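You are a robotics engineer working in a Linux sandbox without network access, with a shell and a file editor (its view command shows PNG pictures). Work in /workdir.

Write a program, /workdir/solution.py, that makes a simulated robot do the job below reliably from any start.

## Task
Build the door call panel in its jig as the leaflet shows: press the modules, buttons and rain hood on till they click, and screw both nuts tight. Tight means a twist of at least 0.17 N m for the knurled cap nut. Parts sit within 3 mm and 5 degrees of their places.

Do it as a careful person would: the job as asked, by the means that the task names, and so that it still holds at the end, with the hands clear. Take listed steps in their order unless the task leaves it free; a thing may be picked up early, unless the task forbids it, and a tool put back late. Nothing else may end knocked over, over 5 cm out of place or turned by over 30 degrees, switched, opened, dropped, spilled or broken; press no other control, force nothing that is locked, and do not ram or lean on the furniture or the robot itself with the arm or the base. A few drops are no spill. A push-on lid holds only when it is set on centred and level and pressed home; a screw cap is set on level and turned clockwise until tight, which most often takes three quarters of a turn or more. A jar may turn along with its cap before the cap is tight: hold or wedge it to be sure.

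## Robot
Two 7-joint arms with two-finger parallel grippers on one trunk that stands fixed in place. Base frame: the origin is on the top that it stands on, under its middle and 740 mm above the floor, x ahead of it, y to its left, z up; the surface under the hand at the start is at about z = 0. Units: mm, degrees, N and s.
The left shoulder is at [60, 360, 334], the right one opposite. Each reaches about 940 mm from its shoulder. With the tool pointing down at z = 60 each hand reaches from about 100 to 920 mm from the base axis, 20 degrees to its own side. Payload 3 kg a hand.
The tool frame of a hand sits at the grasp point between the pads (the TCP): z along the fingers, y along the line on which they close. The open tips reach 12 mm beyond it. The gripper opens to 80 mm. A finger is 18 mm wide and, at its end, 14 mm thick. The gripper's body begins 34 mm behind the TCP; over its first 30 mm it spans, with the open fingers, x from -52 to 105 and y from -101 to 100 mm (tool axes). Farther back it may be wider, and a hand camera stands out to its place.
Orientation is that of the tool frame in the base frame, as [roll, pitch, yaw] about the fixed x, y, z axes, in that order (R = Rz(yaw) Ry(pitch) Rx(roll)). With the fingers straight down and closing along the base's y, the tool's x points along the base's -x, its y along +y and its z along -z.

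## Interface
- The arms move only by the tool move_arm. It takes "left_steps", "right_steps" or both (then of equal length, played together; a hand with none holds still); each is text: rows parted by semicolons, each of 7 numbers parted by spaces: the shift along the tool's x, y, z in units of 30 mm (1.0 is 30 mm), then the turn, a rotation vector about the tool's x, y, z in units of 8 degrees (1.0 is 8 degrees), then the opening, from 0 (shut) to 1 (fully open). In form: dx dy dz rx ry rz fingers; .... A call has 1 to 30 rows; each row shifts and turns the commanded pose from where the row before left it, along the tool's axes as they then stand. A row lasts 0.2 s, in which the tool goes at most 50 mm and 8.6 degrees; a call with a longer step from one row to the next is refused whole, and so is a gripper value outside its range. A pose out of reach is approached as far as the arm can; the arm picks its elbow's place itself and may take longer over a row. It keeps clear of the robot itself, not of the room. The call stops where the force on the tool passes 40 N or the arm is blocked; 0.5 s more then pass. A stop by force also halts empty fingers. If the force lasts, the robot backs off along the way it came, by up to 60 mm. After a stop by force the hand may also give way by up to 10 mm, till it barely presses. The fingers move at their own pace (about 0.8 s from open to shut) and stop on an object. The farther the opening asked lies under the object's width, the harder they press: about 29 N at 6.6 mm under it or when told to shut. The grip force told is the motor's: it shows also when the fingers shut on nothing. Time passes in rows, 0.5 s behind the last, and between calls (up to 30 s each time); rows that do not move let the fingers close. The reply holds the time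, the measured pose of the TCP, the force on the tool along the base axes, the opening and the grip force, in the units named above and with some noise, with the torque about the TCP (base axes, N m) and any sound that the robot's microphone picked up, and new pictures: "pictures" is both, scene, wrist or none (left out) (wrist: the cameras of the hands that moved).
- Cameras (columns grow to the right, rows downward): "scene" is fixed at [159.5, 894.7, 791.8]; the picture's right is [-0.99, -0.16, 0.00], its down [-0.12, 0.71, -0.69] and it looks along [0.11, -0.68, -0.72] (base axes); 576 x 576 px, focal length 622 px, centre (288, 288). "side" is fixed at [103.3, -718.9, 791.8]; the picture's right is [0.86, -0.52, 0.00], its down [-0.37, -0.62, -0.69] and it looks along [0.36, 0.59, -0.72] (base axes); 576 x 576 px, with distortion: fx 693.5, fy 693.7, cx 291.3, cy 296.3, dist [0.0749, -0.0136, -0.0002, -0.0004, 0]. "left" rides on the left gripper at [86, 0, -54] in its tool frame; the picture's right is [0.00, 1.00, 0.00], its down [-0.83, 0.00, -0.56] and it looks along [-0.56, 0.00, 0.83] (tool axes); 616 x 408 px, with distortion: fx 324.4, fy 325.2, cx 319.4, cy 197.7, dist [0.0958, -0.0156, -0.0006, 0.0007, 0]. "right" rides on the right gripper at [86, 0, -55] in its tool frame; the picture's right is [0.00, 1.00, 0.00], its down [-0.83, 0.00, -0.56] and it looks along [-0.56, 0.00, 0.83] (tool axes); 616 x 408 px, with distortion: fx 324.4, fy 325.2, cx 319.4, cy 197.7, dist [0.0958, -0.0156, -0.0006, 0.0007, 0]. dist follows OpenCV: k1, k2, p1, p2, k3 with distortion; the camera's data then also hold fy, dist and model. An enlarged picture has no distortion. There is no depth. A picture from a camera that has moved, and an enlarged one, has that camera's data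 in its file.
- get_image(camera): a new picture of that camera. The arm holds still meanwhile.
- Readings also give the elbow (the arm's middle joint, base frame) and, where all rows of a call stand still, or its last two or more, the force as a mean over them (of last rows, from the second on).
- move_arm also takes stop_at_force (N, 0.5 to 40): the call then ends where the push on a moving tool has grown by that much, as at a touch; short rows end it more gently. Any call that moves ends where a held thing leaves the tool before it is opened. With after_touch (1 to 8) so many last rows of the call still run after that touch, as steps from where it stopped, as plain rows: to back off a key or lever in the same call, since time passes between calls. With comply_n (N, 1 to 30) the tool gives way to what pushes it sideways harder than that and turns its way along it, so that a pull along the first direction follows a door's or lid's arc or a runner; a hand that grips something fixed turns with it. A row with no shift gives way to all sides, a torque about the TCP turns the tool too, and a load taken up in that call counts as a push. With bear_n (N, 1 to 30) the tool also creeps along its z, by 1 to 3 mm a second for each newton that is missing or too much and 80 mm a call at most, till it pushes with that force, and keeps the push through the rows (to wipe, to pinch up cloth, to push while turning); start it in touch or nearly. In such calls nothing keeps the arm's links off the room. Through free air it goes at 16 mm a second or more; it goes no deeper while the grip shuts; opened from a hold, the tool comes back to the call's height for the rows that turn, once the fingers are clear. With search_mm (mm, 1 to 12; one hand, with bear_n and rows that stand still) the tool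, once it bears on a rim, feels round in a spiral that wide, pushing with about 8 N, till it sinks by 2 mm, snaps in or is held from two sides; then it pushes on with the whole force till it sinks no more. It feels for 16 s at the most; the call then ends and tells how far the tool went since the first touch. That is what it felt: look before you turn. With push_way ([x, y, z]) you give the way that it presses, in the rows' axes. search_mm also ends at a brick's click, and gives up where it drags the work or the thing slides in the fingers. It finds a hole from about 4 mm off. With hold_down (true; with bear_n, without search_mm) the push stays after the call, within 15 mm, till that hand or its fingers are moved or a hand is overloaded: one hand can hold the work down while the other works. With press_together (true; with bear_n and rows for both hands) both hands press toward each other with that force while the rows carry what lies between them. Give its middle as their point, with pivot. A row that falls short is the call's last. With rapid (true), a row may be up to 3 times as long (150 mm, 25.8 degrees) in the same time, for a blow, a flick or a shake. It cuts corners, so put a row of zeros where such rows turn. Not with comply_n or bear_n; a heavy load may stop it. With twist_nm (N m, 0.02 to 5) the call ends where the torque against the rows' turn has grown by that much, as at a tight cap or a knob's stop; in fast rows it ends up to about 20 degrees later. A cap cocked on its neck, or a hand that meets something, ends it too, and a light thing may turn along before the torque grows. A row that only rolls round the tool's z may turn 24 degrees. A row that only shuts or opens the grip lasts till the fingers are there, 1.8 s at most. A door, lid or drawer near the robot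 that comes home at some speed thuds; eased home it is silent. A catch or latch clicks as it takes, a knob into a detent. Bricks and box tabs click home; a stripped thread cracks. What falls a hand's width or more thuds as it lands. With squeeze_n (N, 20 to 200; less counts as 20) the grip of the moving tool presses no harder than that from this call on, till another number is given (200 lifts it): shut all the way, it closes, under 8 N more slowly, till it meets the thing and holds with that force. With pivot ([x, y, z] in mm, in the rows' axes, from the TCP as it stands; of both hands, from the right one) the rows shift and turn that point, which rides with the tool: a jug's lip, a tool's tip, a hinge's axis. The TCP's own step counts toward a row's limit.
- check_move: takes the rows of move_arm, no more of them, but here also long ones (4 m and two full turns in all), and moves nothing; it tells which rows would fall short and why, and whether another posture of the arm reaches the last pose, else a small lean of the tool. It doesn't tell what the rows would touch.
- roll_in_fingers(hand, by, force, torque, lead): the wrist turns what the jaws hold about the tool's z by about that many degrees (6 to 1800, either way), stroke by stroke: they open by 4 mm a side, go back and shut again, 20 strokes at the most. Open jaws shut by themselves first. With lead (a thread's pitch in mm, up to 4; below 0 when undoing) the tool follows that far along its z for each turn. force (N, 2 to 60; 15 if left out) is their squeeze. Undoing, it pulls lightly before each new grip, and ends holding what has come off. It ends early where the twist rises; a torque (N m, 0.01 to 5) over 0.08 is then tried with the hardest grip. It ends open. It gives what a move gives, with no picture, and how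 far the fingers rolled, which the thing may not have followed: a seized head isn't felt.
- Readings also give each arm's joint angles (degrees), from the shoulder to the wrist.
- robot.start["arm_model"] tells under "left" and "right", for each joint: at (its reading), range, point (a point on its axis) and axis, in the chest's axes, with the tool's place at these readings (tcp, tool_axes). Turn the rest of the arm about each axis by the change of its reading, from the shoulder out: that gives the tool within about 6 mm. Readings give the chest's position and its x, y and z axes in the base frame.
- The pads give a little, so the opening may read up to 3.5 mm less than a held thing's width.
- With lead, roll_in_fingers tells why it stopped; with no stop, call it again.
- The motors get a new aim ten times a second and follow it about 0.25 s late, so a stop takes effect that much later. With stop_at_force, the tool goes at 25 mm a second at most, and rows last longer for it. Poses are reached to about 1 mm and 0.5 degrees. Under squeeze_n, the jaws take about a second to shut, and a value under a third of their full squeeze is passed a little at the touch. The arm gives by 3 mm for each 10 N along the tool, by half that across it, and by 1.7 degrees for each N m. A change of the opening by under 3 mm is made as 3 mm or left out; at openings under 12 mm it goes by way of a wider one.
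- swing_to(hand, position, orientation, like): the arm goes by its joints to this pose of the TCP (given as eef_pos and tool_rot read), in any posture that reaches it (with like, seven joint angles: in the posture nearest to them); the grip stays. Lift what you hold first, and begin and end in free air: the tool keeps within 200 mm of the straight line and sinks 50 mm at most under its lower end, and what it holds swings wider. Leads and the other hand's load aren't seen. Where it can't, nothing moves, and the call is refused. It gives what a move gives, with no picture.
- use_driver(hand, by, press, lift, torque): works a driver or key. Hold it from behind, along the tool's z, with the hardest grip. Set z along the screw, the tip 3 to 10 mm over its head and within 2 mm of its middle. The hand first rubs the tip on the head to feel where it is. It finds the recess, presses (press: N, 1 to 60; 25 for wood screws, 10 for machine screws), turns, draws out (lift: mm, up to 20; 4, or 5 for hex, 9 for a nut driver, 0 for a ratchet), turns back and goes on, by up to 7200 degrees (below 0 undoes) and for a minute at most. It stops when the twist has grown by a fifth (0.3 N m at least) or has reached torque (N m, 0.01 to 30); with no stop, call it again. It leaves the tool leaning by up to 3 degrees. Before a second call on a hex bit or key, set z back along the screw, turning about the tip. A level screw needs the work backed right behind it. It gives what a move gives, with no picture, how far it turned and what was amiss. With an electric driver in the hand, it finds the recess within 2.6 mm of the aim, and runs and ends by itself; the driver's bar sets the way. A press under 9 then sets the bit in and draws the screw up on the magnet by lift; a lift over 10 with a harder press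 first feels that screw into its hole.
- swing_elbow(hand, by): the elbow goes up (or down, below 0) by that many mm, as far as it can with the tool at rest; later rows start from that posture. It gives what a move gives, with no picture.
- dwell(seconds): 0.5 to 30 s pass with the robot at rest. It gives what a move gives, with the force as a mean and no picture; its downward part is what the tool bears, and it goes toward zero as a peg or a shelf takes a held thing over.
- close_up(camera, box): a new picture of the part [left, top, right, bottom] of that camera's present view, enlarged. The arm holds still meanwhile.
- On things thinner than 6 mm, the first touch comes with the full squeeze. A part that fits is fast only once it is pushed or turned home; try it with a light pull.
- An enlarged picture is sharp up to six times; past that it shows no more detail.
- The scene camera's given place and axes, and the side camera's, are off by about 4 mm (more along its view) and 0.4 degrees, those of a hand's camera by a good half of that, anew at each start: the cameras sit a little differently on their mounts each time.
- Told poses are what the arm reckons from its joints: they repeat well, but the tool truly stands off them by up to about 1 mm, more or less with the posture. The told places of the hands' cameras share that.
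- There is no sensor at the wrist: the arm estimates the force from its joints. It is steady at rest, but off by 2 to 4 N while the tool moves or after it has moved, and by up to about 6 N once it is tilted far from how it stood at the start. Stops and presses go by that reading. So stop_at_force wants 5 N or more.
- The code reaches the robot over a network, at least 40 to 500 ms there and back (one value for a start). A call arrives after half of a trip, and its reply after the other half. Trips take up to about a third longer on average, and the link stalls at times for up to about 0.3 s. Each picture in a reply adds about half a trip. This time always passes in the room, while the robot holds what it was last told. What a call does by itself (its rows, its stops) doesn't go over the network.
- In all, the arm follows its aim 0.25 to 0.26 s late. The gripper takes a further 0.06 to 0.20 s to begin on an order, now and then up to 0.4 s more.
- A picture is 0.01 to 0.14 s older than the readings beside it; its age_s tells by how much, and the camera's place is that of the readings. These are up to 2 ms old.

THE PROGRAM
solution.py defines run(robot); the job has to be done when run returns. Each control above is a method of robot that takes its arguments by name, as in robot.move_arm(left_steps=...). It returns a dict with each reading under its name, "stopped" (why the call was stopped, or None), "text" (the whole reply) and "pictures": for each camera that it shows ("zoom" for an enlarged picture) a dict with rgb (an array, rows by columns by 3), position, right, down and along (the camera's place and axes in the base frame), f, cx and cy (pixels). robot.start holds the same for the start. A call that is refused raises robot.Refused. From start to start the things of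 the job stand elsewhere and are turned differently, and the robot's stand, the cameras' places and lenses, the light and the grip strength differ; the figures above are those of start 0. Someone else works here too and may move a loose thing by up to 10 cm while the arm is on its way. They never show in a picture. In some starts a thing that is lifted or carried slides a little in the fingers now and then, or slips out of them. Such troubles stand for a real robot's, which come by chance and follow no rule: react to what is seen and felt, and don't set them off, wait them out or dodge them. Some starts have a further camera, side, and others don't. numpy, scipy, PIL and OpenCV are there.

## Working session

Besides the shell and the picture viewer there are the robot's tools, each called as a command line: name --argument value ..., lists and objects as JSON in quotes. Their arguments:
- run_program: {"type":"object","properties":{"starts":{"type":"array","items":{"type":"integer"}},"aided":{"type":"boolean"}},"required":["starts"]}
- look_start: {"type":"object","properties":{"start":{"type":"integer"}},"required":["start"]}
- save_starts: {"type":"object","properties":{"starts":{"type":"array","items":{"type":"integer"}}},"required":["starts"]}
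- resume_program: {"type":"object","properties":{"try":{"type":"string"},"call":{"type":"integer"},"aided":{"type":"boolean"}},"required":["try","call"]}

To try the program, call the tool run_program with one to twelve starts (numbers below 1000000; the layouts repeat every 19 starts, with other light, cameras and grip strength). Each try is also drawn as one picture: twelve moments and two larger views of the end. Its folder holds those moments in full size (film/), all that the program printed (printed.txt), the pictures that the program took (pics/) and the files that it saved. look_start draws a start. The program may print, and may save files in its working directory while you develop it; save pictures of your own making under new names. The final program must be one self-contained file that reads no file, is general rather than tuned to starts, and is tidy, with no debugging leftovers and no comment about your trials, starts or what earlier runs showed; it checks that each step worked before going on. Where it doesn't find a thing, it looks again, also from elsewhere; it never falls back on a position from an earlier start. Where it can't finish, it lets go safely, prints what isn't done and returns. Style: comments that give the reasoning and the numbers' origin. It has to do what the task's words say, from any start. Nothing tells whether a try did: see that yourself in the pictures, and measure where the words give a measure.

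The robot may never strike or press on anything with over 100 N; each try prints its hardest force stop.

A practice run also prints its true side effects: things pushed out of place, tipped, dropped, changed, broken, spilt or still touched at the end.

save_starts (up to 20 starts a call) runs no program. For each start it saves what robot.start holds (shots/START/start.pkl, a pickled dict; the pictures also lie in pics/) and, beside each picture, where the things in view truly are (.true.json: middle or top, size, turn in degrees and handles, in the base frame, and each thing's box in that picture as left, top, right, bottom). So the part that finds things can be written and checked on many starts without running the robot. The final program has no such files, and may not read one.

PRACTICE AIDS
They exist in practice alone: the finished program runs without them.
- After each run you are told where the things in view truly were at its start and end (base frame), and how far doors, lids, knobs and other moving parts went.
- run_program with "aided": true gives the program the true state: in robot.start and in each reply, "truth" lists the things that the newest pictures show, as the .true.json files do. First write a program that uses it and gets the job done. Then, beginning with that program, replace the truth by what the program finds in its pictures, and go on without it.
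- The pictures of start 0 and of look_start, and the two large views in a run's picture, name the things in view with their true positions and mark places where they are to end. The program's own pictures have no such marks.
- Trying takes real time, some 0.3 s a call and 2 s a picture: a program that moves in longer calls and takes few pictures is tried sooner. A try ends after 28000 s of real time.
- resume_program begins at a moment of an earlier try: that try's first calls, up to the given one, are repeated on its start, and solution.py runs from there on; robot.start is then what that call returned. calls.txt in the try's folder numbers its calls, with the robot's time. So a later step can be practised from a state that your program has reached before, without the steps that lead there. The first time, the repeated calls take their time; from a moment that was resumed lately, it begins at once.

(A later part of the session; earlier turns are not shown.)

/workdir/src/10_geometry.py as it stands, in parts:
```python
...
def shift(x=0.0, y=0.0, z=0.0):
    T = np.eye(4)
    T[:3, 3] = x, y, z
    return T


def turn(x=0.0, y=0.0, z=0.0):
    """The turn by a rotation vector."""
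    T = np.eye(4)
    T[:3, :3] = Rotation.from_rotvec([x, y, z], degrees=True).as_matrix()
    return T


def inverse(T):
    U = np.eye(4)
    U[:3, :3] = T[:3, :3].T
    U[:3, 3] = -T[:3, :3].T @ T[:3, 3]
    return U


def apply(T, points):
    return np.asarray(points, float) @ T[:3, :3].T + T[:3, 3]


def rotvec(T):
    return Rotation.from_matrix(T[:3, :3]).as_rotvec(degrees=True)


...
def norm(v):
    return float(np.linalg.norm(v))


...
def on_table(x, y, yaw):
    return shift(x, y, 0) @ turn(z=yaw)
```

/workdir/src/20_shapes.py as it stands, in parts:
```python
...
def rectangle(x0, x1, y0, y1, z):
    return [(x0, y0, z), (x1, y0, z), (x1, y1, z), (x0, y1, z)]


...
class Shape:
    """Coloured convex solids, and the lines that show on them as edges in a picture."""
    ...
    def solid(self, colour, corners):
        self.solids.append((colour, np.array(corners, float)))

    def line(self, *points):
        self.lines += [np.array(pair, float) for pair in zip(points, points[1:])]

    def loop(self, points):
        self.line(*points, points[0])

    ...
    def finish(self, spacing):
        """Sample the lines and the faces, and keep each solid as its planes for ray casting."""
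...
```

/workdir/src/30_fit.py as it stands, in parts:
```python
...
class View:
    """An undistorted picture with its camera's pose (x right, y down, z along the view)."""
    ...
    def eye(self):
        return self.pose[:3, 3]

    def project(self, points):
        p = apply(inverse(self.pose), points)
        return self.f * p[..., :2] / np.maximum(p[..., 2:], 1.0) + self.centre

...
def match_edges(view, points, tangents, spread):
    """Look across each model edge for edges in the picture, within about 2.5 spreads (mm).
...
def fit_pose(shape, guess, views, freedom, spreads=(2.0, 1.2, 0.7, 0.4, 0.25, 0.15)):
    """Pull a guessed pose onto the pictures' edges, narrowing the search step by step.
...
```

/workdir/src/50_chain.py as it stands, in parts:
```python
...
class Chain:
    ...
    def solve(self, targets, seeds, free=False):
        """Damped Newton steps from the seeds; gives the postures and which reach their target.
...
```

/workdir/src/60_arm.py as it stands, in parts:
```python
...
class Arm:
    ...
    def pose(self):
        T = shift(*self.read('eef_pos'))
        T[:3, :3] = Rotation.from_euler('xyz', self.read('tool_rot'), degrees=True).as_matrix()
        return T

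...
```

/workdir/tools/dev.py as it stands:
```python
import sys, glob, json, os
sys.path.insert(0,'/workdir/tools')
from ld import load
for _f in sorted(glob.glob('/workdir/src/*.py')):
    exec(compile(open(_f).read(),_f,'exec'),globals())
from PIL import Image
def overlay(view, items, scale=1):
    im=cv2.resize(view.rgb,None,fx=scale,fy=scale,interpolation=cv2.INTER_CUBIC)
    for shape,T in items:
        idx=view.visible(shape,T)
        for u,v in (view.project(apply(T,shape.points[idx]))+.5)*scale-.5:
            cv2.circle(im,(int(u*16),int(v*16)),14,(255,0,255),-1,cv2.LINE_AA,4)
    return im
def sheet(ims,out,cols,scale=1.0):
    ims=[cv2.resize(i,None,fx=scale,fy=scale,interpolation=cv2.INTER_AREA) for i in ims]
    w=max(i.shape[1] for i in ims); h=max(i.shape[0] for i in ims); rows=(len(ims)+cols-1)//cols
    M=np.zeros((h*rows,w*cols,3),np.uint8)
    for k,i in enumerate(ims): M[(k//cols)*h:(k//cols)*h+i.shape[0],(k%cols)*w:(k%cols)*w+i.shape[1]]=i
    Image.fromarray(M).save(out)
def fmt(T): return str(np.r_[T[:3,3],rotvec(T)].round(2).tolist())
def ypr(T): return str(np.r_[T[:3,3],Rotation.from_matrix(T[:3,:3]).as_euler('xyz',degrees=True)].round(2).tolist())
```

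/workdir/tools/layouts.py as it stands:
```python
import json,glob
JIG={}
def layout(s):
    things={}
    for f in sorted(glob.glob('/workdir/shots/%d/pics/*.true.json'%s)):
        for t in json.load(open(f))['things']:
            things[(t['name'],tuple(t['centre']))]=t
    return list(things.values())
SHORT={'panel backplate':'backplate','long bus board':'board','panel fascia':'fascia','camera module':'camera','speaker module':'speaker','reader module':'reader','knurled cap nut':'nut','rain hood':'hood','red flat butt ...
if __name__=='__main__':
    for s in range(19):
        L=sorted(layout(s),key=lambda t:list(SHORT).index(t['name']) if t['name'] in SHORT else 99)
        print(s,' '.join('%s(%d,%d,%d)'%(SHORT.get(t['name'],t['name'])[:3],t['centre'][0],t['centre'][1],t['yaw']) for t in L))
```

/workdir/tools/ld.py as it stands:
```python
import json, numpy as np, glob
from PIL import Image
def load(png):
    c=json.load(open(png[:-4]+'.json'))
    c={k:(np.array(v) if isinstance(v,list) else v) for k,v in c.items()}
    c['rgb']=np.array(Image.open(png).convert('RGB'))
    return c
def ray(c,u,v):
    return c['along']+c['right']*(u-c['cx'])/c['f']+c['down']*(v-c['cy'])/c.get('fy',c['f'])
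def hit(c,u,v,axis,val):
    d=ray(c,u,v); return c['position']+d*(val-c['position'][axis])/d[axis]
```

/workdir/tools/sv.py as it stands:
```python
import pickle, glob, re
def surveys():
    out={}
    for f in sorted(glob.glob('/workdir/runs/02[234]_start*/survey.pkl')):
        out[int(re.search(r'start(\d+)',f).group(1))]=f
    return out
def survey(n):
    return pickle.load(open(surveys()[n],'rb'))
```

View /workdir/view/a.png

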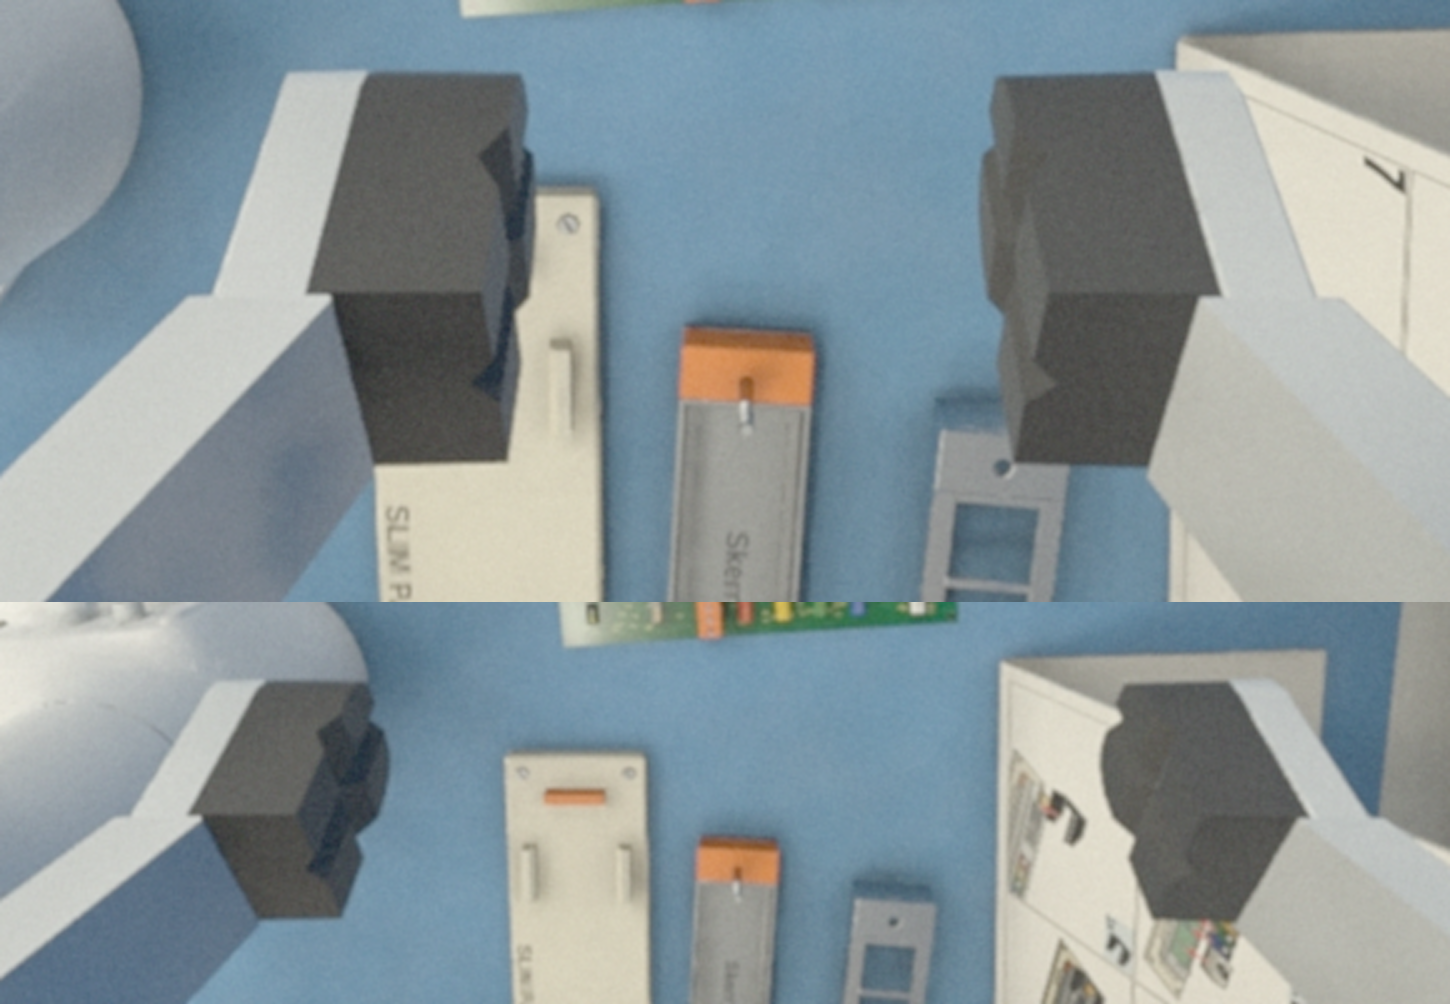

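```bash
cd /workdir && cat > tools/fing.py <<'EOF'
import sys; sys.path.insert(0,'/workdir/tools')
from dev import *
from sv import *
from scipy.optimize import least_squares
np.set_printoptions(precision=2,suppress=True,linewidth=170)
d=survey(1016)
px={'A':[(368,72),(1155,71),(266,682),(1229,681)],'B':[(310,291),(1218,294),(189,814),(1306,816)],'C':[(287,72),(1228,71),(216,682),(1270,680)],
'D':[(215,295),(1316,297),(131,816),(1368,819)],'E':[(520,75),(997,77),(366,685),(1127,685)],'F':[(482,291),(1048,293),(299,814),(1196,816)],'G':[(373,462),(1148,465),(258,918),(1240,920)],'H':[(507,459),(1015,462),(342,917),(1152,918)],'I':[(331,293),(1198,295),(203,815),(1293,817)]}
V={}
for k,ps in px.items():
    def res(v):
        r=[]
        for (u,w),f,side,oy in zip(ps,[d['fingers'][i] for i in (1,1,0,0)],(-1,1,-1,1),(0,0,602,602)):
            view=View(f); uv=np.array([(u+.5)/2.5-.5+20,(w-oy+.5)/2.5-.5+(250 if oy else 170)])
            r+=list(view.project(apply(f['tool'],[v[0],side*(v[1]+f['opening']/2),v[2]]))-uv)
        return r
    s=least_squares(res,[0,5,0]); V[k]=s.x; print(k,s.x,s.fun)
names=list(V); X=np.array([V[k] for k in names])
LINES=[('A','B'),('C','D'),('C','A'),('A','E'),('B','F'),('G','H'),('I','G')]
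data=[]
for n in surveys():
    d=survey(n)
    for a in (0,2):
        vs=[]
        for f in d['fingers'][a:a+2]:
            v=View(f); v.told=inverse(f['tool'])@v.told; v.gap=f['opening']; vs.append(v)
        data.append([n,vs,np.eye(4)])
ts=np.linspace(.15,.85,8)
def pts(X,gap):
    P=[];Tn=[];W=[];S=[]
    for side in (-1,1):
        for a,b in LINES:
            for t in ts:
                w=np.zeros(len(names)); w[names.index(a)]=1-t; w[names.index(b)]=t
                p=w@X; t_=X[names.index(b)]-X[names.index(a)]
                P.append([p[0],side*(p[1]+gap/2),p[2]]); Tn.append(t_*[1,side,1]/norm(t_)); W.append(w); S.append(side)
    return map(np.array,(P,Tn,W,S))
X0=X.copy()
for it,spread in enumerate(np.repeat([2.5,2,1.5,1,.7,.5,.3,.2,.12,.1],3)):
    n=X.size+6*len(data); A=np.zeros((n,n)); b=np.zeros(n)
    sx=0.01 if spread>.5 else 3
    A[:X.size,:X.size]=np.eye(X.size)/sx**2; b[:X.size]=(X0-X).ravel()/sx**2
    sups=[];rms=[]
    for i,(s,vs,m) in enumerate(data):
        sl=slice(X.size+6*i,X.size+6*i+6); sig=np.array([2]*3+[.25]*3)
        A[sl,sl]+=np.diag(1/sig**2); b[sl]-=np.r_[m[:3,3],rotvec(m)]/sig**2
        su=[];rr=[]
        for v in vs:
            v.pose=v.told@m; P,Tn,W,S=pts(X,v.gap)
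            g,off,w,sup=match_edges(v,P,Tn,spread); c=np.cross(P-v.eye,g)*math.pi/180
            D=np.zeros((len(P),n)); D[:,sl]=np.hstack([-g@v.pose[:3,:3],-c@v.pose[:3,:3]])
            gs=g.copy(); gs[:,1]*=S
            D[:,:X.size]=(W[:,:,None]*gs[:,None,:]).reshape(len(P),-1)
            w=w/(.1+2*spread)**2; A+=D.T@(D*w[:,None]); b+=D.T@(w*off); su.append(sup); rr.append(off)
        sups.append(np.concatenate(su)); rms.append(np.sqrt(np.mean(np.concatenate(rr)**2)))
    x=np.linalg.solve(A,b); X=X+x[:X.size].reshape(X.shape)
    for i,e in enumerate(data): e[2]=e[2]@shift(*x[X.size+6*i:][:3])@turn(*x[X.size+6*i+3:][:3])
for k,v in zip(names,X): print(k,v)
M=np.array([np.r_[e[2][:3,3],rotvec(e[2])] for e in data])
for e,m,su,r in zip(data,M,sups,rms): print(e[0],m,'%.2f %.3f'%(su.mean(),r))
print(M.mean(0),M.std(0)); print(np.mean(sups,0).reshape(2,2,len(LINES),-1).mean((0,1,3)))
print(np.sqrt(np.diag(np.linalg.inv(A)))[:X.size+6])
EOF
python3 tools/fing.py
```

```text
A [12.04  9.74  9.34] [-15.41   0.35 -14.73   0.49  -9.02  -0.71 -10.09  -0.59]
B [12.7   9.45 -6.43] [-16.74   0.93 -16.01  -0.52  -9.15   0.23 -10.29  -0.83]
C [11.68 14.76  9.68] [-13.73   0.29 -13.14   0.37  -7.26  -0.75  -8.19  -0.26]
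D [12.81 14.57 -6.72] [-17.34   0.83 -16.57  -0.28  -9.9    0.34 -11.09  -1.15]
E [ 9.78  0.35 10.89] [-14.14   1.03 -13.51   0.07  -8.65  -0.76  -9.65  -0.98]
F [11.18  0.51 -5.42] [-17.11   0.74 -16.38  -0.22  -9.15   0.12 -10.31  -0.89]
G [-3.52  8.08 -7.13] [-14.97   0.83 -14.29  -0.55  -9.6    0.3  -10.67  -0.69]
H [-5.02  0.36 -6.17] [-15.14   0.86 -14.48  -0.46  -8.82  -0.01  -9.87  -0.57]
I [12.36  8.43 -6.3 ] [-16.93   0.74 -16.2   -0.3   -9.34   0.21 -10.49  -0.85]
A [9.24 9.51 9.5 ]
B [ 9.43  9.42 -5.84]
C [ 9.57 14.23  9.19]
D [ 9.56 14.38 -6.72]
E [9.49 0.44 8.97]
F [10.62  0.54 -6.62]
G [-7.37  7.99 -6.37]
H [-7.16  0.3  -6.27]
I [12.36  7.99 -6.38]
1007 [-0.61 -1.91 -0.03 -0.03 -0.21  0.16] 0.90 0.078
1007 [-0.26  0.55 -2.66 -0.07  0.06  0.04] 0.86 0.089
1008 [ 0.41 -0.19 -4.48 -0.15 -0.47  0.29] 0.62 0.180
1008 [ 1.48 -0.22  2.02 -0.06 -0.01  0.07] 0.84 0.085
1009 [ 2.33 -1.11  4.82  0.06  0.27  0.15] 0.92 0.060
1009 [-0.69 -0.43  2.16 -0.07 -0.13 -0.33] 0.82 0.077
1010 [-0.64  0.73  1.16  0.13  0.03  0.23] 0.92 0.064
1010 [-0.27  0.89 -2.52 -0.03 -0.07 -0.1 ] 0.82 0.069
1011 [ 1.14 -0.56 -4.81 -0.03  0.03  0.16] 0.90 0.067
1011 [-0.49  2.5   0.33 -0.06  0.22  0.15] 0.86 0.069
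1012 [-0.5  -0.56 -0.92 -0.02 -0.03 -0.08] 0.84 0.103
1012 [ 3.19  0.6  -0.09 -0.06 -0.09 -0.03] 0.74 0.113
1013 [-0.36 -0.32  0.1   0.03  0.16  0.23] 0.92 0.066
1013 [-2.98  0.16  5.15  0.02 -0.12 -0.34] 0.86 0.074
1014 [ 0.12  3.57 -0.21 -0.13  0.05  0.23] 0.90 0.061
1014 [-0.36 -1.77  0.02  0.03  0.21 -0.22] 0.79 0.094
1015 [-1.74  0.03 -1.29  0.06  0.15  0.05] 0.88 0.073
1015 [-0.56 -0.41  0.35 -0.   -0.11 -0.1 ] 0.72 0.125
1016 [-2.02  2.5   2.87 -0.07 -0.13 -0.04] 0.88 0.071
1016 [ 2.75 -3.23  1.34  0.05 -0.09 -0.3 ] 0.77 0.103
1017 [ 0.02 -2.21 -3.23  0.09 -0.12 -0.48] 0.70 0.158
1017 [ 0.13 -2.47  0.68  0.07 -0.1   0.09] 0.85 0.060
1018 [-0.23 -1.57 -2.88  0.02  0.13  0.24] 0.92 0.062
1018 [ 1.13 -0.31  3.93  0.05  0.16  0.09] 0.82 0.086
1019 [ 0.97 -0.61  1.48  0.16  0.08  0.12] 0.91 0.070
1019 [-0.21  0.16  1.54  0.02 -0.21 -0.14] 0.80 0.102
1020 [-0.41  0.06 -1.27  0.02  0.09 -0.04] 0.90 0.071
1020 [ 1.46 -0.4   0.88  0.04  0.11 -0.04] 0.86 0.080
1021 [ 0.53  1.4  -5.08 -0.05 -0.06  0.06] 0.91 0.066
1021 [ 1.9   1.84  1.41 -0.01 -0.05 -0.16] 0.14 0.173
1022 [-0.47 -1.19  0.29  0.16 -0.1  -0.04] 0.88 0.071
1022 [ 0.79  0.71 -1.75 -0.08 -0.11 -0.08] 0.79 0.097
1023 [-1.43  1.64  1.29  0.   -0.03 -0.17] 0.91 0.068
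1023 [ 3.21 -0.48  0.35  0.12  0.29  0.01] 0.84 0.078
1024 [-1.56 -1.52 -2.57 -0.   -0.01  0.12] 0.94 0.056
1024 [ 0.41 -1.45  0.29 -0.04 -0.07  0.29] 0.85 0.088
1025 [-0.44 -1.96 -5.71 -0.03  0.21  0.21] 0.91 0.074
1025 [0.55 0.42 3.93 0.03 0.06 0.15] 0.78 0.101
[ 0.16 -0.19 -0.08  0.    0.    0.01] [1.35 1.44 2.61 0.07 0.15 0.19]
[0.92 0.82 0.8  0.85 0.58 0.9  0.92]
[0.35 0.07 0.34 0.35 0.07 0.33 0.35 0.08 0.34 0.35 0.09 3.   1.   3.   0.85 1.14 2.97 0.77 0.36 0.07 0.33 1.1  3.   0.64 3.   0.07 0.33 0.28 0.42 0.34 0.18 0.13 0.06]
```

```bash
cd /workdir && cat > /tmp/a.py <<'EOF'
import sys; sys.path.insert(0,'/workdir/tools')
from dev import *
from sv import *
s=Shape()
prof=[(-96.5,0),(0,265),(96.5,0)]
ends=[[(x,y,z) for y,z in prof] for x in (-210,210)]
s.solid('paper',ends[0]+ends[1])
for e in ends: s.loop(e)
for a,b in zip(*ends): s.line(a,b)
s.finish(5)
s.hides=lambda e,p: np.zeros(len(p),bool)
ims=[]
for n in (1012,1016):
    d=survey(n)
    t=[t for v in d['views'] for t in v['truth'] if t['name']=='leaflet'][0]; print(t)
    T=on_table(*t['centre'][:2],t['yaw'])
    for i in (0,1,3):
        im=overlay(View(d['views'][i]),[(s,T)],1.5)
        ims.append(im[:,-480:] if i<2 else im[:,:480])
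sheet(ims,'view/a.png',3,1)
EOF
python3 /tmp/a.py
```

```text
Traceback (most recent call last):
  File "/tmp/a.py", line 15, in <module>
    t=[t for v in d['views'] for t in v['truth'] if t['name']=='leaflet'][0]; print(t)
      ~~~~~~~~~~~~~~~~~~~~~~~~~~~~~~~~~~~~~~~~~~~~~~~~~~~~~~~~~~~~~~~~~~~^^^
IndexError: list index out of range
```

View /workdir/view/a.png

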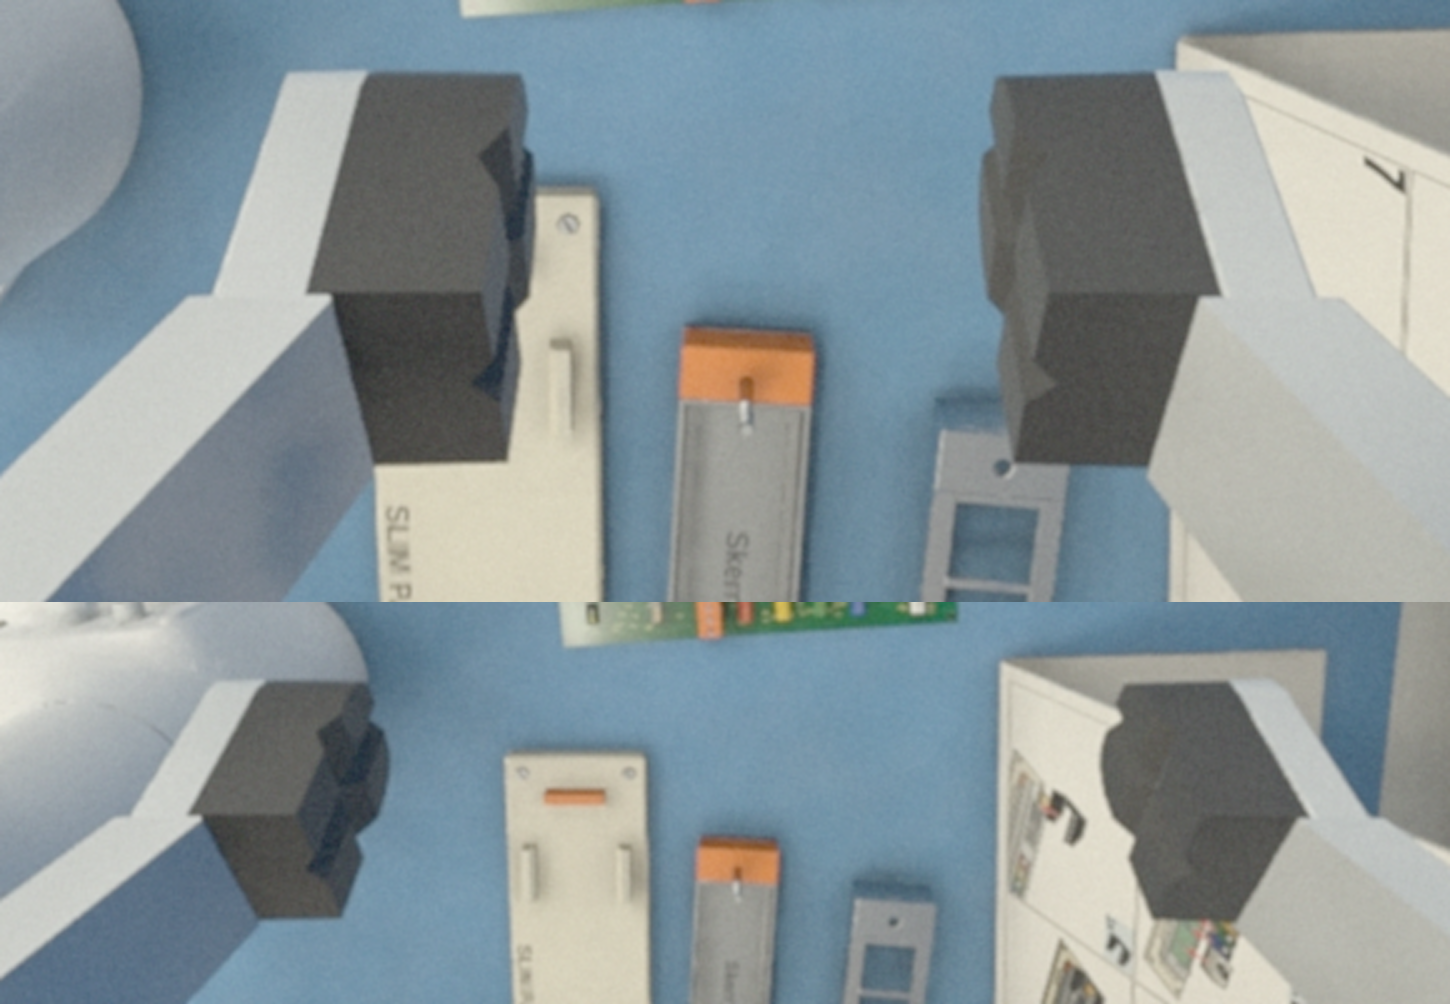

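```bash
cd /workdir && sed -i "s/t=\[t for v in d\['views'\] for t in v\['truth'\] if t\['name'\]=='leaflet'\]\[0\]/t=[t for t in layout(n%19) if t['name']=='leaflet'][0]/; s/^from sv import \*/from sv import *\nfrom layouts import layout, SHORT/" /tmp/a.py && python3 /tmp/a.py
```

```text
{'name': 'leaflet', 'centre': [646.0, 265.0, 133.0], 'size': [420.0, 193.0, 265.0], 'yaw': -91.0, 'tilt': 0, 'foot_top_z': [0.0, 265.0], 'box': [-7, 148, 168, 398]}
{'name': 'leaflet', 'centre': [612.0, 172.0, 133.0], 'size': [420.0, 193.0, 265.0], 'yaw': -88.0, 'tilt': 0, 'foot_top_z': [0.0, 265.0], 'box': [113, 62, 341, 196]}
```

View /workdir/view/a.png

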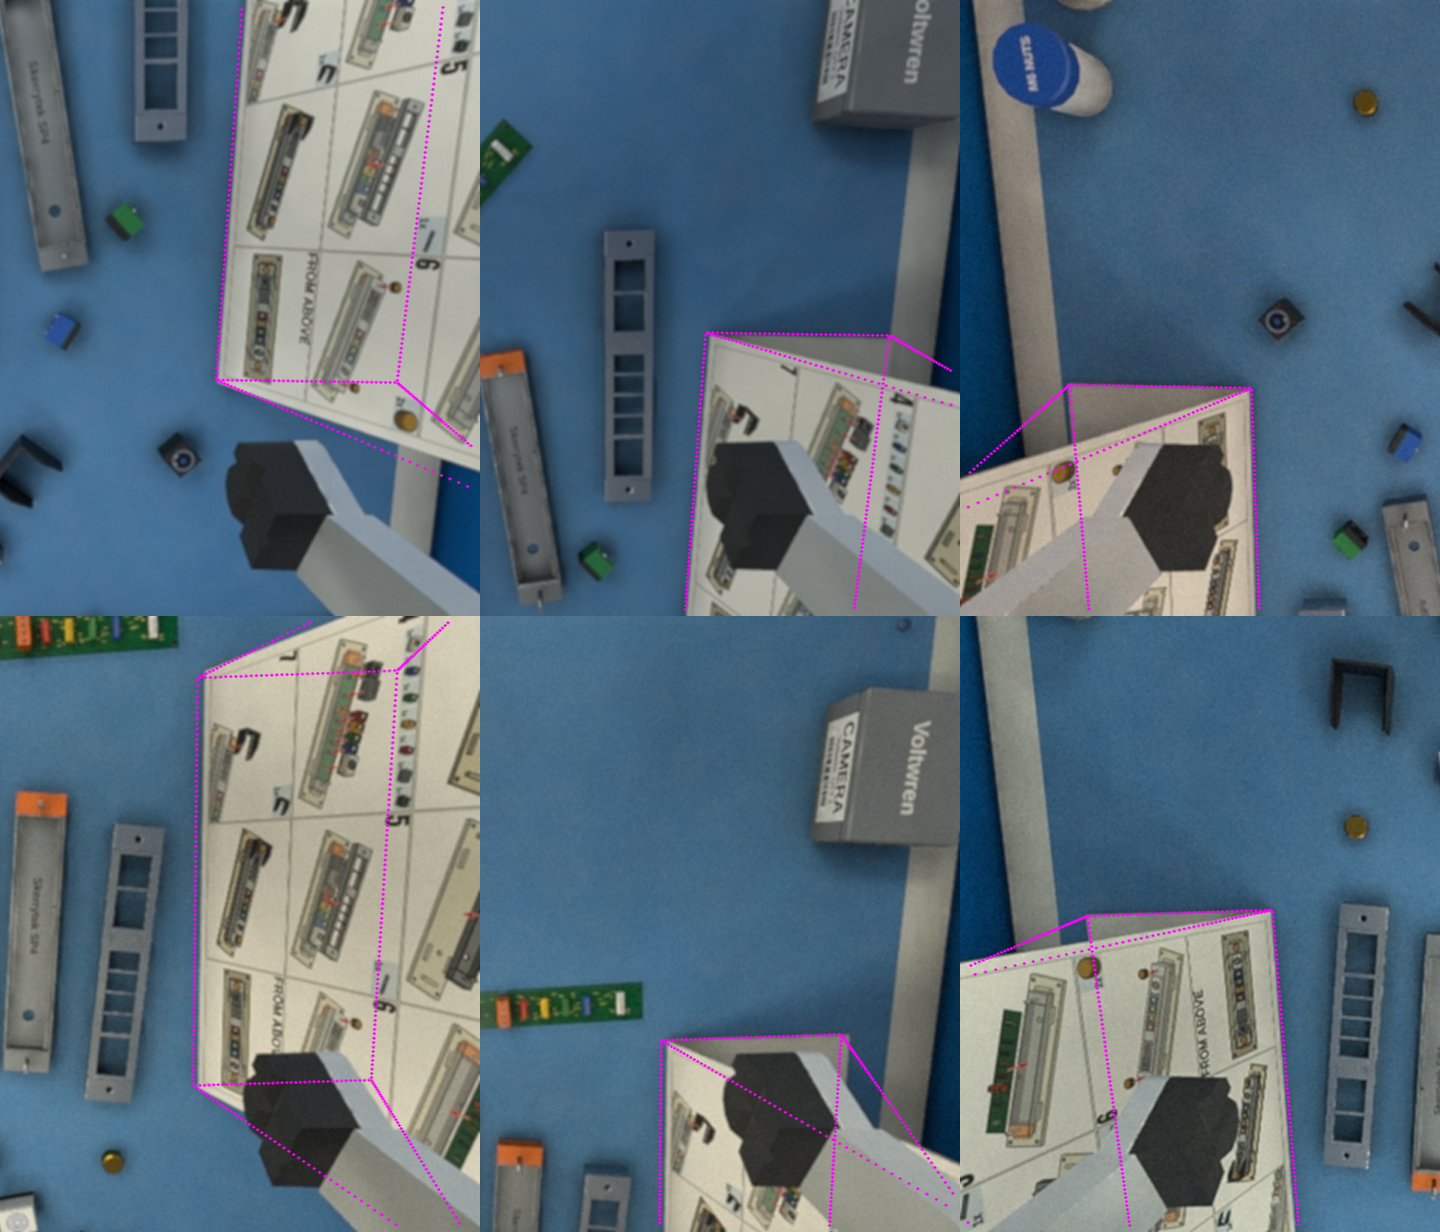

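```bash
cd /workdir && cat > /tmp/a.py <<'EOF'
import sys; sys.path.insert(0,'/workdir/tools')
from dev import *
from sv import *
from layouts import layout, SHORT
D={n:survey(n) for n in (1012,1016,1008,1010,1014,1019)}
for top in (30,45,56.5,70,80,85,90,96.5):
    s=Shape()
    s.solid('paper',rectangle(-1,1,-1,1,0)+rectangle(-1,1,-1,1,1))
    s.line((-210,top,265),(-210,-96.5,1),(210,-96.5,1),(210,top,265))
    s.finish(5); r=[]
    for n,d in D.items():
        t=[t for t in layout(n%19) if t['name']=='leaflet'][0]
        T=on_table(*t['centre'][:2],t['yaw'])
        T1,sup=fit_pose(s,T,[View(d['views'][i]) for i in (0,1,3)],[3,3,1,.05,.05,1],(3,2,1.5,1))
        r.append(sup)
    print(top,np.round(r,2),np.mean(r).round(3))
EOF
python3 /tmp/a.py
```

```text
30 [0.77 0.54 0.54 0.55 0.67 0.51] 0.596
45 [0.86 0.57 0.57 0.51 0.71 0.61] 0.639
56.5 [0.9  0.58 0.61 0.49 0.73 0.63] 0.655
70 [0.8  0.54 0.6  0.51 0.78 0.53] 0.626
80 [0.72 0.52 0.54 0.45 0.72 0.55] 0.583
85 [0.7  0.51 0.48 0.44 0.7  0.53] 0.56
90 [0.66 0.5  0.46 0.45 0.69 0.52] 0.547
96.5 [0.66 0.5  0.43 0.47 0.7  0.49] 0.541
```

```bash
cd /workdir && cat tools/x6.py tools/x7.py tools/x8.py; for r in 017 018; do echo == $r; cut -c1-210 runs/${r}_start18/printed.txt | tail -32; done; tail -3 runs/018_start18/calls.txt | cut -c1-200
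```

```text
def run(robot):
    L, R = Arm(robot, 'left'), Arm(robot, 'right')
    R.gap = 0
    R.mount = shift(1.64, -1.56, 1.42) @ turn(.1, -.26, .09)
    T = shift(254.3, -81.5, 46.5 + 15) @ turn(z=90) @ DOWN
    R.move(shift(0, 0, 40) @ T); R.move(shift(0, 0, 14) @ T, step=8); R.st('hover')
    R.move(shift(0, 0, -2) @ T, step=1.5, stop_at_force=6); R.st('down'); truth(robot, 'nut', 'fascia')
    R.move(rest=4, bear_n=5); R.st('bear'); truth(robot, 'nut')
    for i in range(4):
        R.reply = robot.roll_in_fingers(hand='right', by=360, force=30, torque=0.25, lead=1.0); R.aim = R.pose; R.st('roll'); print(R.reply['text'][-400:]); truth(robot, 'nut', 'backplate')
    R.gap = 40
    R.move(shift(0, 0, 60) @ R.aim, step=10)
    shot(R, [254.3, -81.5, 50], 130, 62, 210, 20)

def run(robot):
    L, R = Arm(robot, 'left'), Arm(robot, 'right')
    T = shift(255.2, -80.6, 62.4) @ turn(z=120) @ DOWN
    R.move(shift(0, 0, 80) @ R.aim, step=10)
    R.swing(shift(0, 0, 80) @ T); print(R.read('joint angles'))
    R.move(shift(0, 0, 20) @ T); R.move(T, step=5)
    for k in range(10):
        R.grip(0, squeeze_n=40); R.st('shut')
        for i in range(4):
            R.move(R.aim @ turn(z=30) @ shift(0, 0, 1 / 12), twist_nm=0.45, rate=4); R.st('turn')
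            if R.reply['stopped']: break
        truth(robot, 'nut'); print(R.read('joint angles'))
        if R.reply['stopped']: break
        R.grip(34)
        R.move(R.aim @ turn(z=-120), rate=8)
    for i in range(15):
        R.move(R.aim @ turn(z=2), rest=2); R.st('creep')
        if i % 2 == 0: truth(robot, 'nut')
    truth(robot, 'nut', 'backplate')

def run(robot):
    L, R = Arm(robot, 'left'), Arm(robot, 'right')
    R.grip(34)
    R.move(R.aim @ turn(z=-60))
    R.grip(0, squeeze_n=200); R.st('shut')
    for i in range(10):
        R.move(R.aim @ turn(z=2), rest=2); R.st('creep')
    truth(robot, 'nut')
    R.grip(40)
    R.move(shift(0, 0, 80) @ R.aim, step=10)
    R.swing(shift(400, -600, 400) @ turn(z=-35) @ DOWN); print(R.read('joint angles'))
    H = on_table(69, -212, 42)
    L.reply = R.reply
    L.swing(shift(250, -100, 300) @ turn(z=-70) @ DOWN)
    for name, base in (('back', shift(-26, 0, 36) @ turn(z=90)), ('sides', shift(-10, 0, 34))):
        for flip in (0, 180):
            for lean in (-30, 0, 30):
                T = H @ base @ turn(y=lean) @ turn(z=flip) @ DOWN
                rows, _ = L.rows([T], step=4000, rate=400)
                t = robot.check_move(left_steps='; '.join(' '.join('%.5f' % v for v in r) for r in rows))['text']
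                print(name, flip, lean, t[:260])
== 017
{'name': 'knurled cap nut', 'centre': [359.0, -431.0, 7.0], 'size': [24.0, 23.0, 13.0], 'yaw': 85.0, 'tilt': 0, 'foot_top_z': [0.0, 13.0]}
creep 772.2 [254.8, -80.3, 62.7, -180.0, 0.0, -90.1] F [1.4, -1.3, -2.0] M [0.2, -0.07, 0.61] o 22.2 38.3 []
creep 773.5 [254.7, -80.1, 62.7, -180.0, 0.0, -92.2] F [0.2, -0.2, -1.5] M [0.23, -0.05, 0.33] o 22.4 37.9 []
{'name': 'knurled cap nut', 'centre': [255.0, -79.0, 52.0], 'size': [24.0, 23.0, 13.0], 'yaw': -14.0, 'tilt': 0, 'foot_top_z': [46.0, 59.0]}
{'name': 'knurled cap nut', 'centre': [359.0, -431.0, 7.0], 'size': [24.0, 23.0, 13.0], 'yaw': 85.0, 'tilt': 0, 'foot_top_z': [0.0, 13.0]}
creep 775.2 [254.7, -80.1, 62.7, -180.0, 0.0, -94.5] F [0.7, -0.5, -2.1] M [0.14, 0.0, 0.47] o 22.6 38.0 []
creep 776.5 [254.6, -80.0, 62.7, -180.0, 0.0, -96.4] F [1.2, -0.5, -2.2] M [0.02, -0.13, 0.3] o 22.7 38.0 []
{'name': 'knurled cap nut', 'centre': [255.0, -79.0, 52.0], 'size': [24.0, 23.0, 13.0], 'yaw': -14.0, 'tilt': 0, 'foot_top_z': [46.0, 59.0]}
{'name': 'knurled cap nut', 'centre': [359.0, -431.0, 7.0], 'size': [24.0, 23.0, 13.0], 'yaw': 85.0, 'tilt': 0, 'foot_top_z': [0.0, 13.0]}
creep 778.2 [254.6, -80.0, 62.7, 180.0, 0.0, -98.3] F [1.1, 0.0, -2.4] M [0.21, 0.04, 0.35] o 22.7 37.8 []
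creep 779.5 [254.6, -80.0, 62.7, 180.0, 0.0, -100.3] F [0.9, -0.5, -1.6] M [0.21, 0.04, 0.33] o 22.9 38.0 []
{'name': 'knurled cap nut', 'centre': [255.0, -79.0, 52.0], 'size': [24.0, 23.0, 13.0], 'yaw': -15.0, 'tilt': 0, 'foot_top_z': [46.0, 59.0]}
{'name': 'knurled cap nut', 'centre': [359.0, -431.0, 7.0], 'size': [24.0, 23.0, 13.0], 'yaw': 85.0, 'tilt': 0, 'foot_top_z': [0.0, 13.0]}
creep 781.2 [254.6, -80.0, 62.6, -180.0, 0.0, -102.4] F [2.1, -0.7, -2.4] M [0.2, 0.03, 0.26] o 22.9 38.3 []
creep 782.5 [254.6, -80.0, 62.6, -180.0, 0.0, -104.6] F [1.2, -1.2, -2.2] M [0.23, -0.05, 0.33] o 22.9 37.9 []
{'name': 'knurled cap nut', 'centre': [255.0, -79.0, 52.0], 'size': [24.0, 23.0, 13.0], 'yaw': -15.0, 'tilt': 0, 'foot_top_z': [46.0, 59.0]}
{'name': 'knurled cap nut', 'centre': [359.0, -431.0, 7.0], 'size': [24.0, 23.0, 13.0], 'yaw': 85.0, 'tilt': 0, 'foot_top_z': [0.0, 13.0]}
creep 784.2 [254.6, -80.0, 62.6, -180.0, 0.0, -106.6] F [2.0, -0.8, -2.2] M [0.06, -0.01, 0.28] o 22.9 37.8 []
creep 785.5 [254.6, -79.9, 62.6, -180.0, 0.0, -108.7] F [2.2, -0.8, -2.5] M [0.15, 0.0, 0.3] o 22.9 37.9 []
{'name': 'knurled cap nut', 'centre': [255.0, -79.0, 52.0], 'size': [24.0, 23.0, 13.0], 'yaw': -15.0, 'tilt': 0, 'foot_top_z': [46.0, 59.0]}
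{'name': 'knurled cap nut', 'centre': [359.0, -431.0, 7.0], 'size': [24.0, 23.0, 13.0], 'yaw': 85.0, 'tilt': 0, 'foot_top_z': [0.0, 13.0]}
creep 787.2 [254.6, -79.8, 62.6, -180.0, 0.0, -110.6] F [1.5, -0.4, -1.8] M [0.15, 0.06, 0.14] o 22.7 37.6 []
creep 788.5 [254.5, -79.9, 62.6, -180.0, 0.0, -112.6] F [1.5, -0.7, -1.4] M [0.21, 0.05, 0.23] o 22.7 38.2 []
{'name': 'knurled cap nut', 'centre': [255.0, -79.0, 52.0], 'size': [24.0, 23.0, 13.0], 'yaw': -15.0, 'tilt': 0, 'foot_top_z': [46.0, 59.0]}
{'name': 'knurled cap nut', 'centre': [359.0, -431.0, 7.0], 'size': [24.0, 23.0, 13.0], 'yaw': 85.0, 'tilt': 0, 'foot_top_z': [0.0, 13.0]}
creep 790.1 [254.5, -79.9, 62.6, 180.0, 0.0, -114.9] F [1.4, -0.4, -1.8] M [0.19, 0.07, 0.04] o 22.6 37.8 []
creep 791.5 [254.5, -79.9, 62.6, -180.0, 0.0, -117.1] F [1.1, -0.6, -1.5] M [0.06, 0.11, -0.01] o 22.4 37.6 []
{'name': 'knurled cap nut', 'centre': [255.0, -79.0, 52.0], 'size': [24.0, 23.0, 13.0], 'yaw': -15.0, 'tilt': 0, 'foot_top_z': [46.0, 59.0]}
{'name': 'knurled cap nut', 'centre': [359.0, -431.0, 7.0], 'size': [24.0, 23.0, 13.0], 'yaw': 85.0, 'tilt': 0, 'foot_top_z': [0.0, 13.0]}
{'name': 'panel backplate', 'centre': [256.0, 50.0, 31.0], 'size': [284.0, 48.0, 43.0], 'yaw': -90.0, 'tilt': 0, 'foot_top_z': [10.0, 53.0]}
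{'name': 'knurled cap nut', 'centre': [255.0, -79.0, 52.0], 'size': [24.0, 23.0, 13.0], 'yaw': -15.0, 'tilt': 0, 'foot_top_z': [46.0, 59.0]}
{'name': 'knurled cap nut', 'centre': [359.0, -431.0, 7.0], 'size': [24.0, 23.0, 13.0], 'yaw': 85.0, 'tilt': 0, 'foot_top_z': [0.0, 13.0]}
== 018
shut 796.0 [255.3, -80.4, 62.4, 180.0, -0.1, -56.8] F [2.9, 0.2, -0.6] M [0.13, 0.15, 0.23] o 22.6 38.2 []
creep 797.3 [255.2, -80.2, 62.3, 180.0, -0.1, -58.2] F [1.1, 0.2, -0.9] M [0.09, 0.1, 0.43] o 22.6 37.8 []
creep 798.6 [255.2, -80.2, 62.3, 179.9, -0.1, -60.3] F [1.4, -0.7, -1.3] M [0.18, -0.06, 0.43] o 22.7 38.1 []
creep 800.0 [255.1, -80.1, 62.3, 179.9, -0.1, -62.5] F [1.4, -1.3, -0.8] M [0.14, 0.01, 0.34] o 22.9 38.1 []
creep 801.3 [255.1, -80.2, 62.4, 179.9, -0.1, -64.4] F [1.5, -1.5, -0.7] M [0.23, 0.01, 0.33] o 22.9 37.5 []
creep 802.6 [255.0, -80.2, 62.4, 179.9, -0.1, -66.5] F [0.7, -1.4, -1.0] M [0.26, -0.04, 0.29] o 23.0 37.9 []
creep 804.0 [255.0, -80.2, 62.4, 179.9, -0.1, -68.6] F [1.1, -1.6, -1.2] M [0.19, -0.01, 0.34] o 23.0 37.7 []
creep 805.3 [255.0, -80.2, 62.3, 179.9, -0.1, -70.4] F [0.8, -1.1, -1.0] M [0.23, 0.11, 0.22] o 23.0 37.6 []
creep 806.6 [254.9, -80.1, 62.3, 179.9, -0.1, -72.7] F [0.2, -0.6, -1.3] M [0.25, -0.01, 0.1] o 23.0 38.5 []
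creep 808.0 [254.9, -80.0, 62.3, 179.9, -0.1, -74.6] F [0.2, -0.1, -1.4] M [0.05, -0.05, 0.14] o 22.9 38.2 []
creep 809.3 [255.0, -80.6, 62.3, 179.9, 0.0, -76.8] F [0.2, -0.4, -1.6] M [0.13, -0.11, 0.17] o 22.7 38.0 []
{'name': 'knurled cap nut', 'centre': [255.0, -80.0, 52.0], 'size': [24.0, 23.0, 13.0], 'yaw': -15.0, 'tilt': 0, 'foot_top_z': [46.0, 59.0]}
{'name': 'knurled cap nut', 'centre': [359.0, -431.0, 7.0], 'size': [24.0, 23.0, 13.0], 'yaw': 85.0, 'tilt': 0, 'foot_top_z': [0.0, 13.0]}
[-34.3, -25.6, -0.9, 134.7, -0.3, 70.9, -0.1]
back 0 -30 left hand would fall short: row 1 (row 1: the arm would meet the other arm; short by 135.0 mm and 60.0 degrees; no clear posture reaches the last pose from here)
back 0 0 left hand would fall short: row 1 (row 1: the arm would meet the other arm; short by 144.0 mm and 64.0 degrees; no clear posture reaches the last pose from here)
back 0 30 left hand would fall short: row 1 (row 1: the arm would meet the other arm; short by 177.0 mm and 79.0 degrees; no clear posture reaches the last pose from here)
back 180 -30 left hand would fall short: row 1 (row 1: the arm would meet the other arm; short by 178.0 mm and 19.0 degrees; no clear posture reaches the last pose from here)
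back 180 0 left hand would fall short: row 1 (row 1: the arm would meet the other arm; short by 144.0 mm and 9.0 degrees; no clear posture reaches the last pose from here)
back 180 30 left hand would fall short: row 1 (row 1: the arm would meet the robot's body; short by 58.0 mm and 6.0 degrees; no clear posture reaches the last pose from here)
sides 0 -30 left hand would fall short: row 1 (row 1: the arm would meet the other arm; short by 172.0 mm and 57.0 degrees; no clear posture reaches the last pose from here)
sides 0 0 left hand would fall short: row 1 (row 1: the arm would meet the other arm; short by 122.0 mm and 40.0 degrees; no clear posture reaches the last pose from here)
sides 0 30 left hand would fall short: row 1 (row 1: the arm would meet the robot's body; short by 41.0 mm and 13.0 degrees; no clear posture reaches the last pose from here; it does with the tool turned by [-2
sides 180 -30 left hand would fall short: row 1 (row 1: the arm would meet the other arm; short by 204.0 mm and 43.0 degrees; no clear posture reaches the last pose from here)
sides 180 0 left hand would fall short: row 1 (row 1: the arm would meet the other arm; short by 121.0 mm and 24.0 degrees; no clear posture reaches the last pose from here)
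sides 180 30 left hand would fall short: row 1 (row 1: the arm would meet the robot's body; short by 13.0 mm and 3.0 degrees; no clear posture reaches the last pose from here; it does with the tool turned by [-
468 822.8 s check_move
469 823.0 s check_move
470 823.2 s check_move
```

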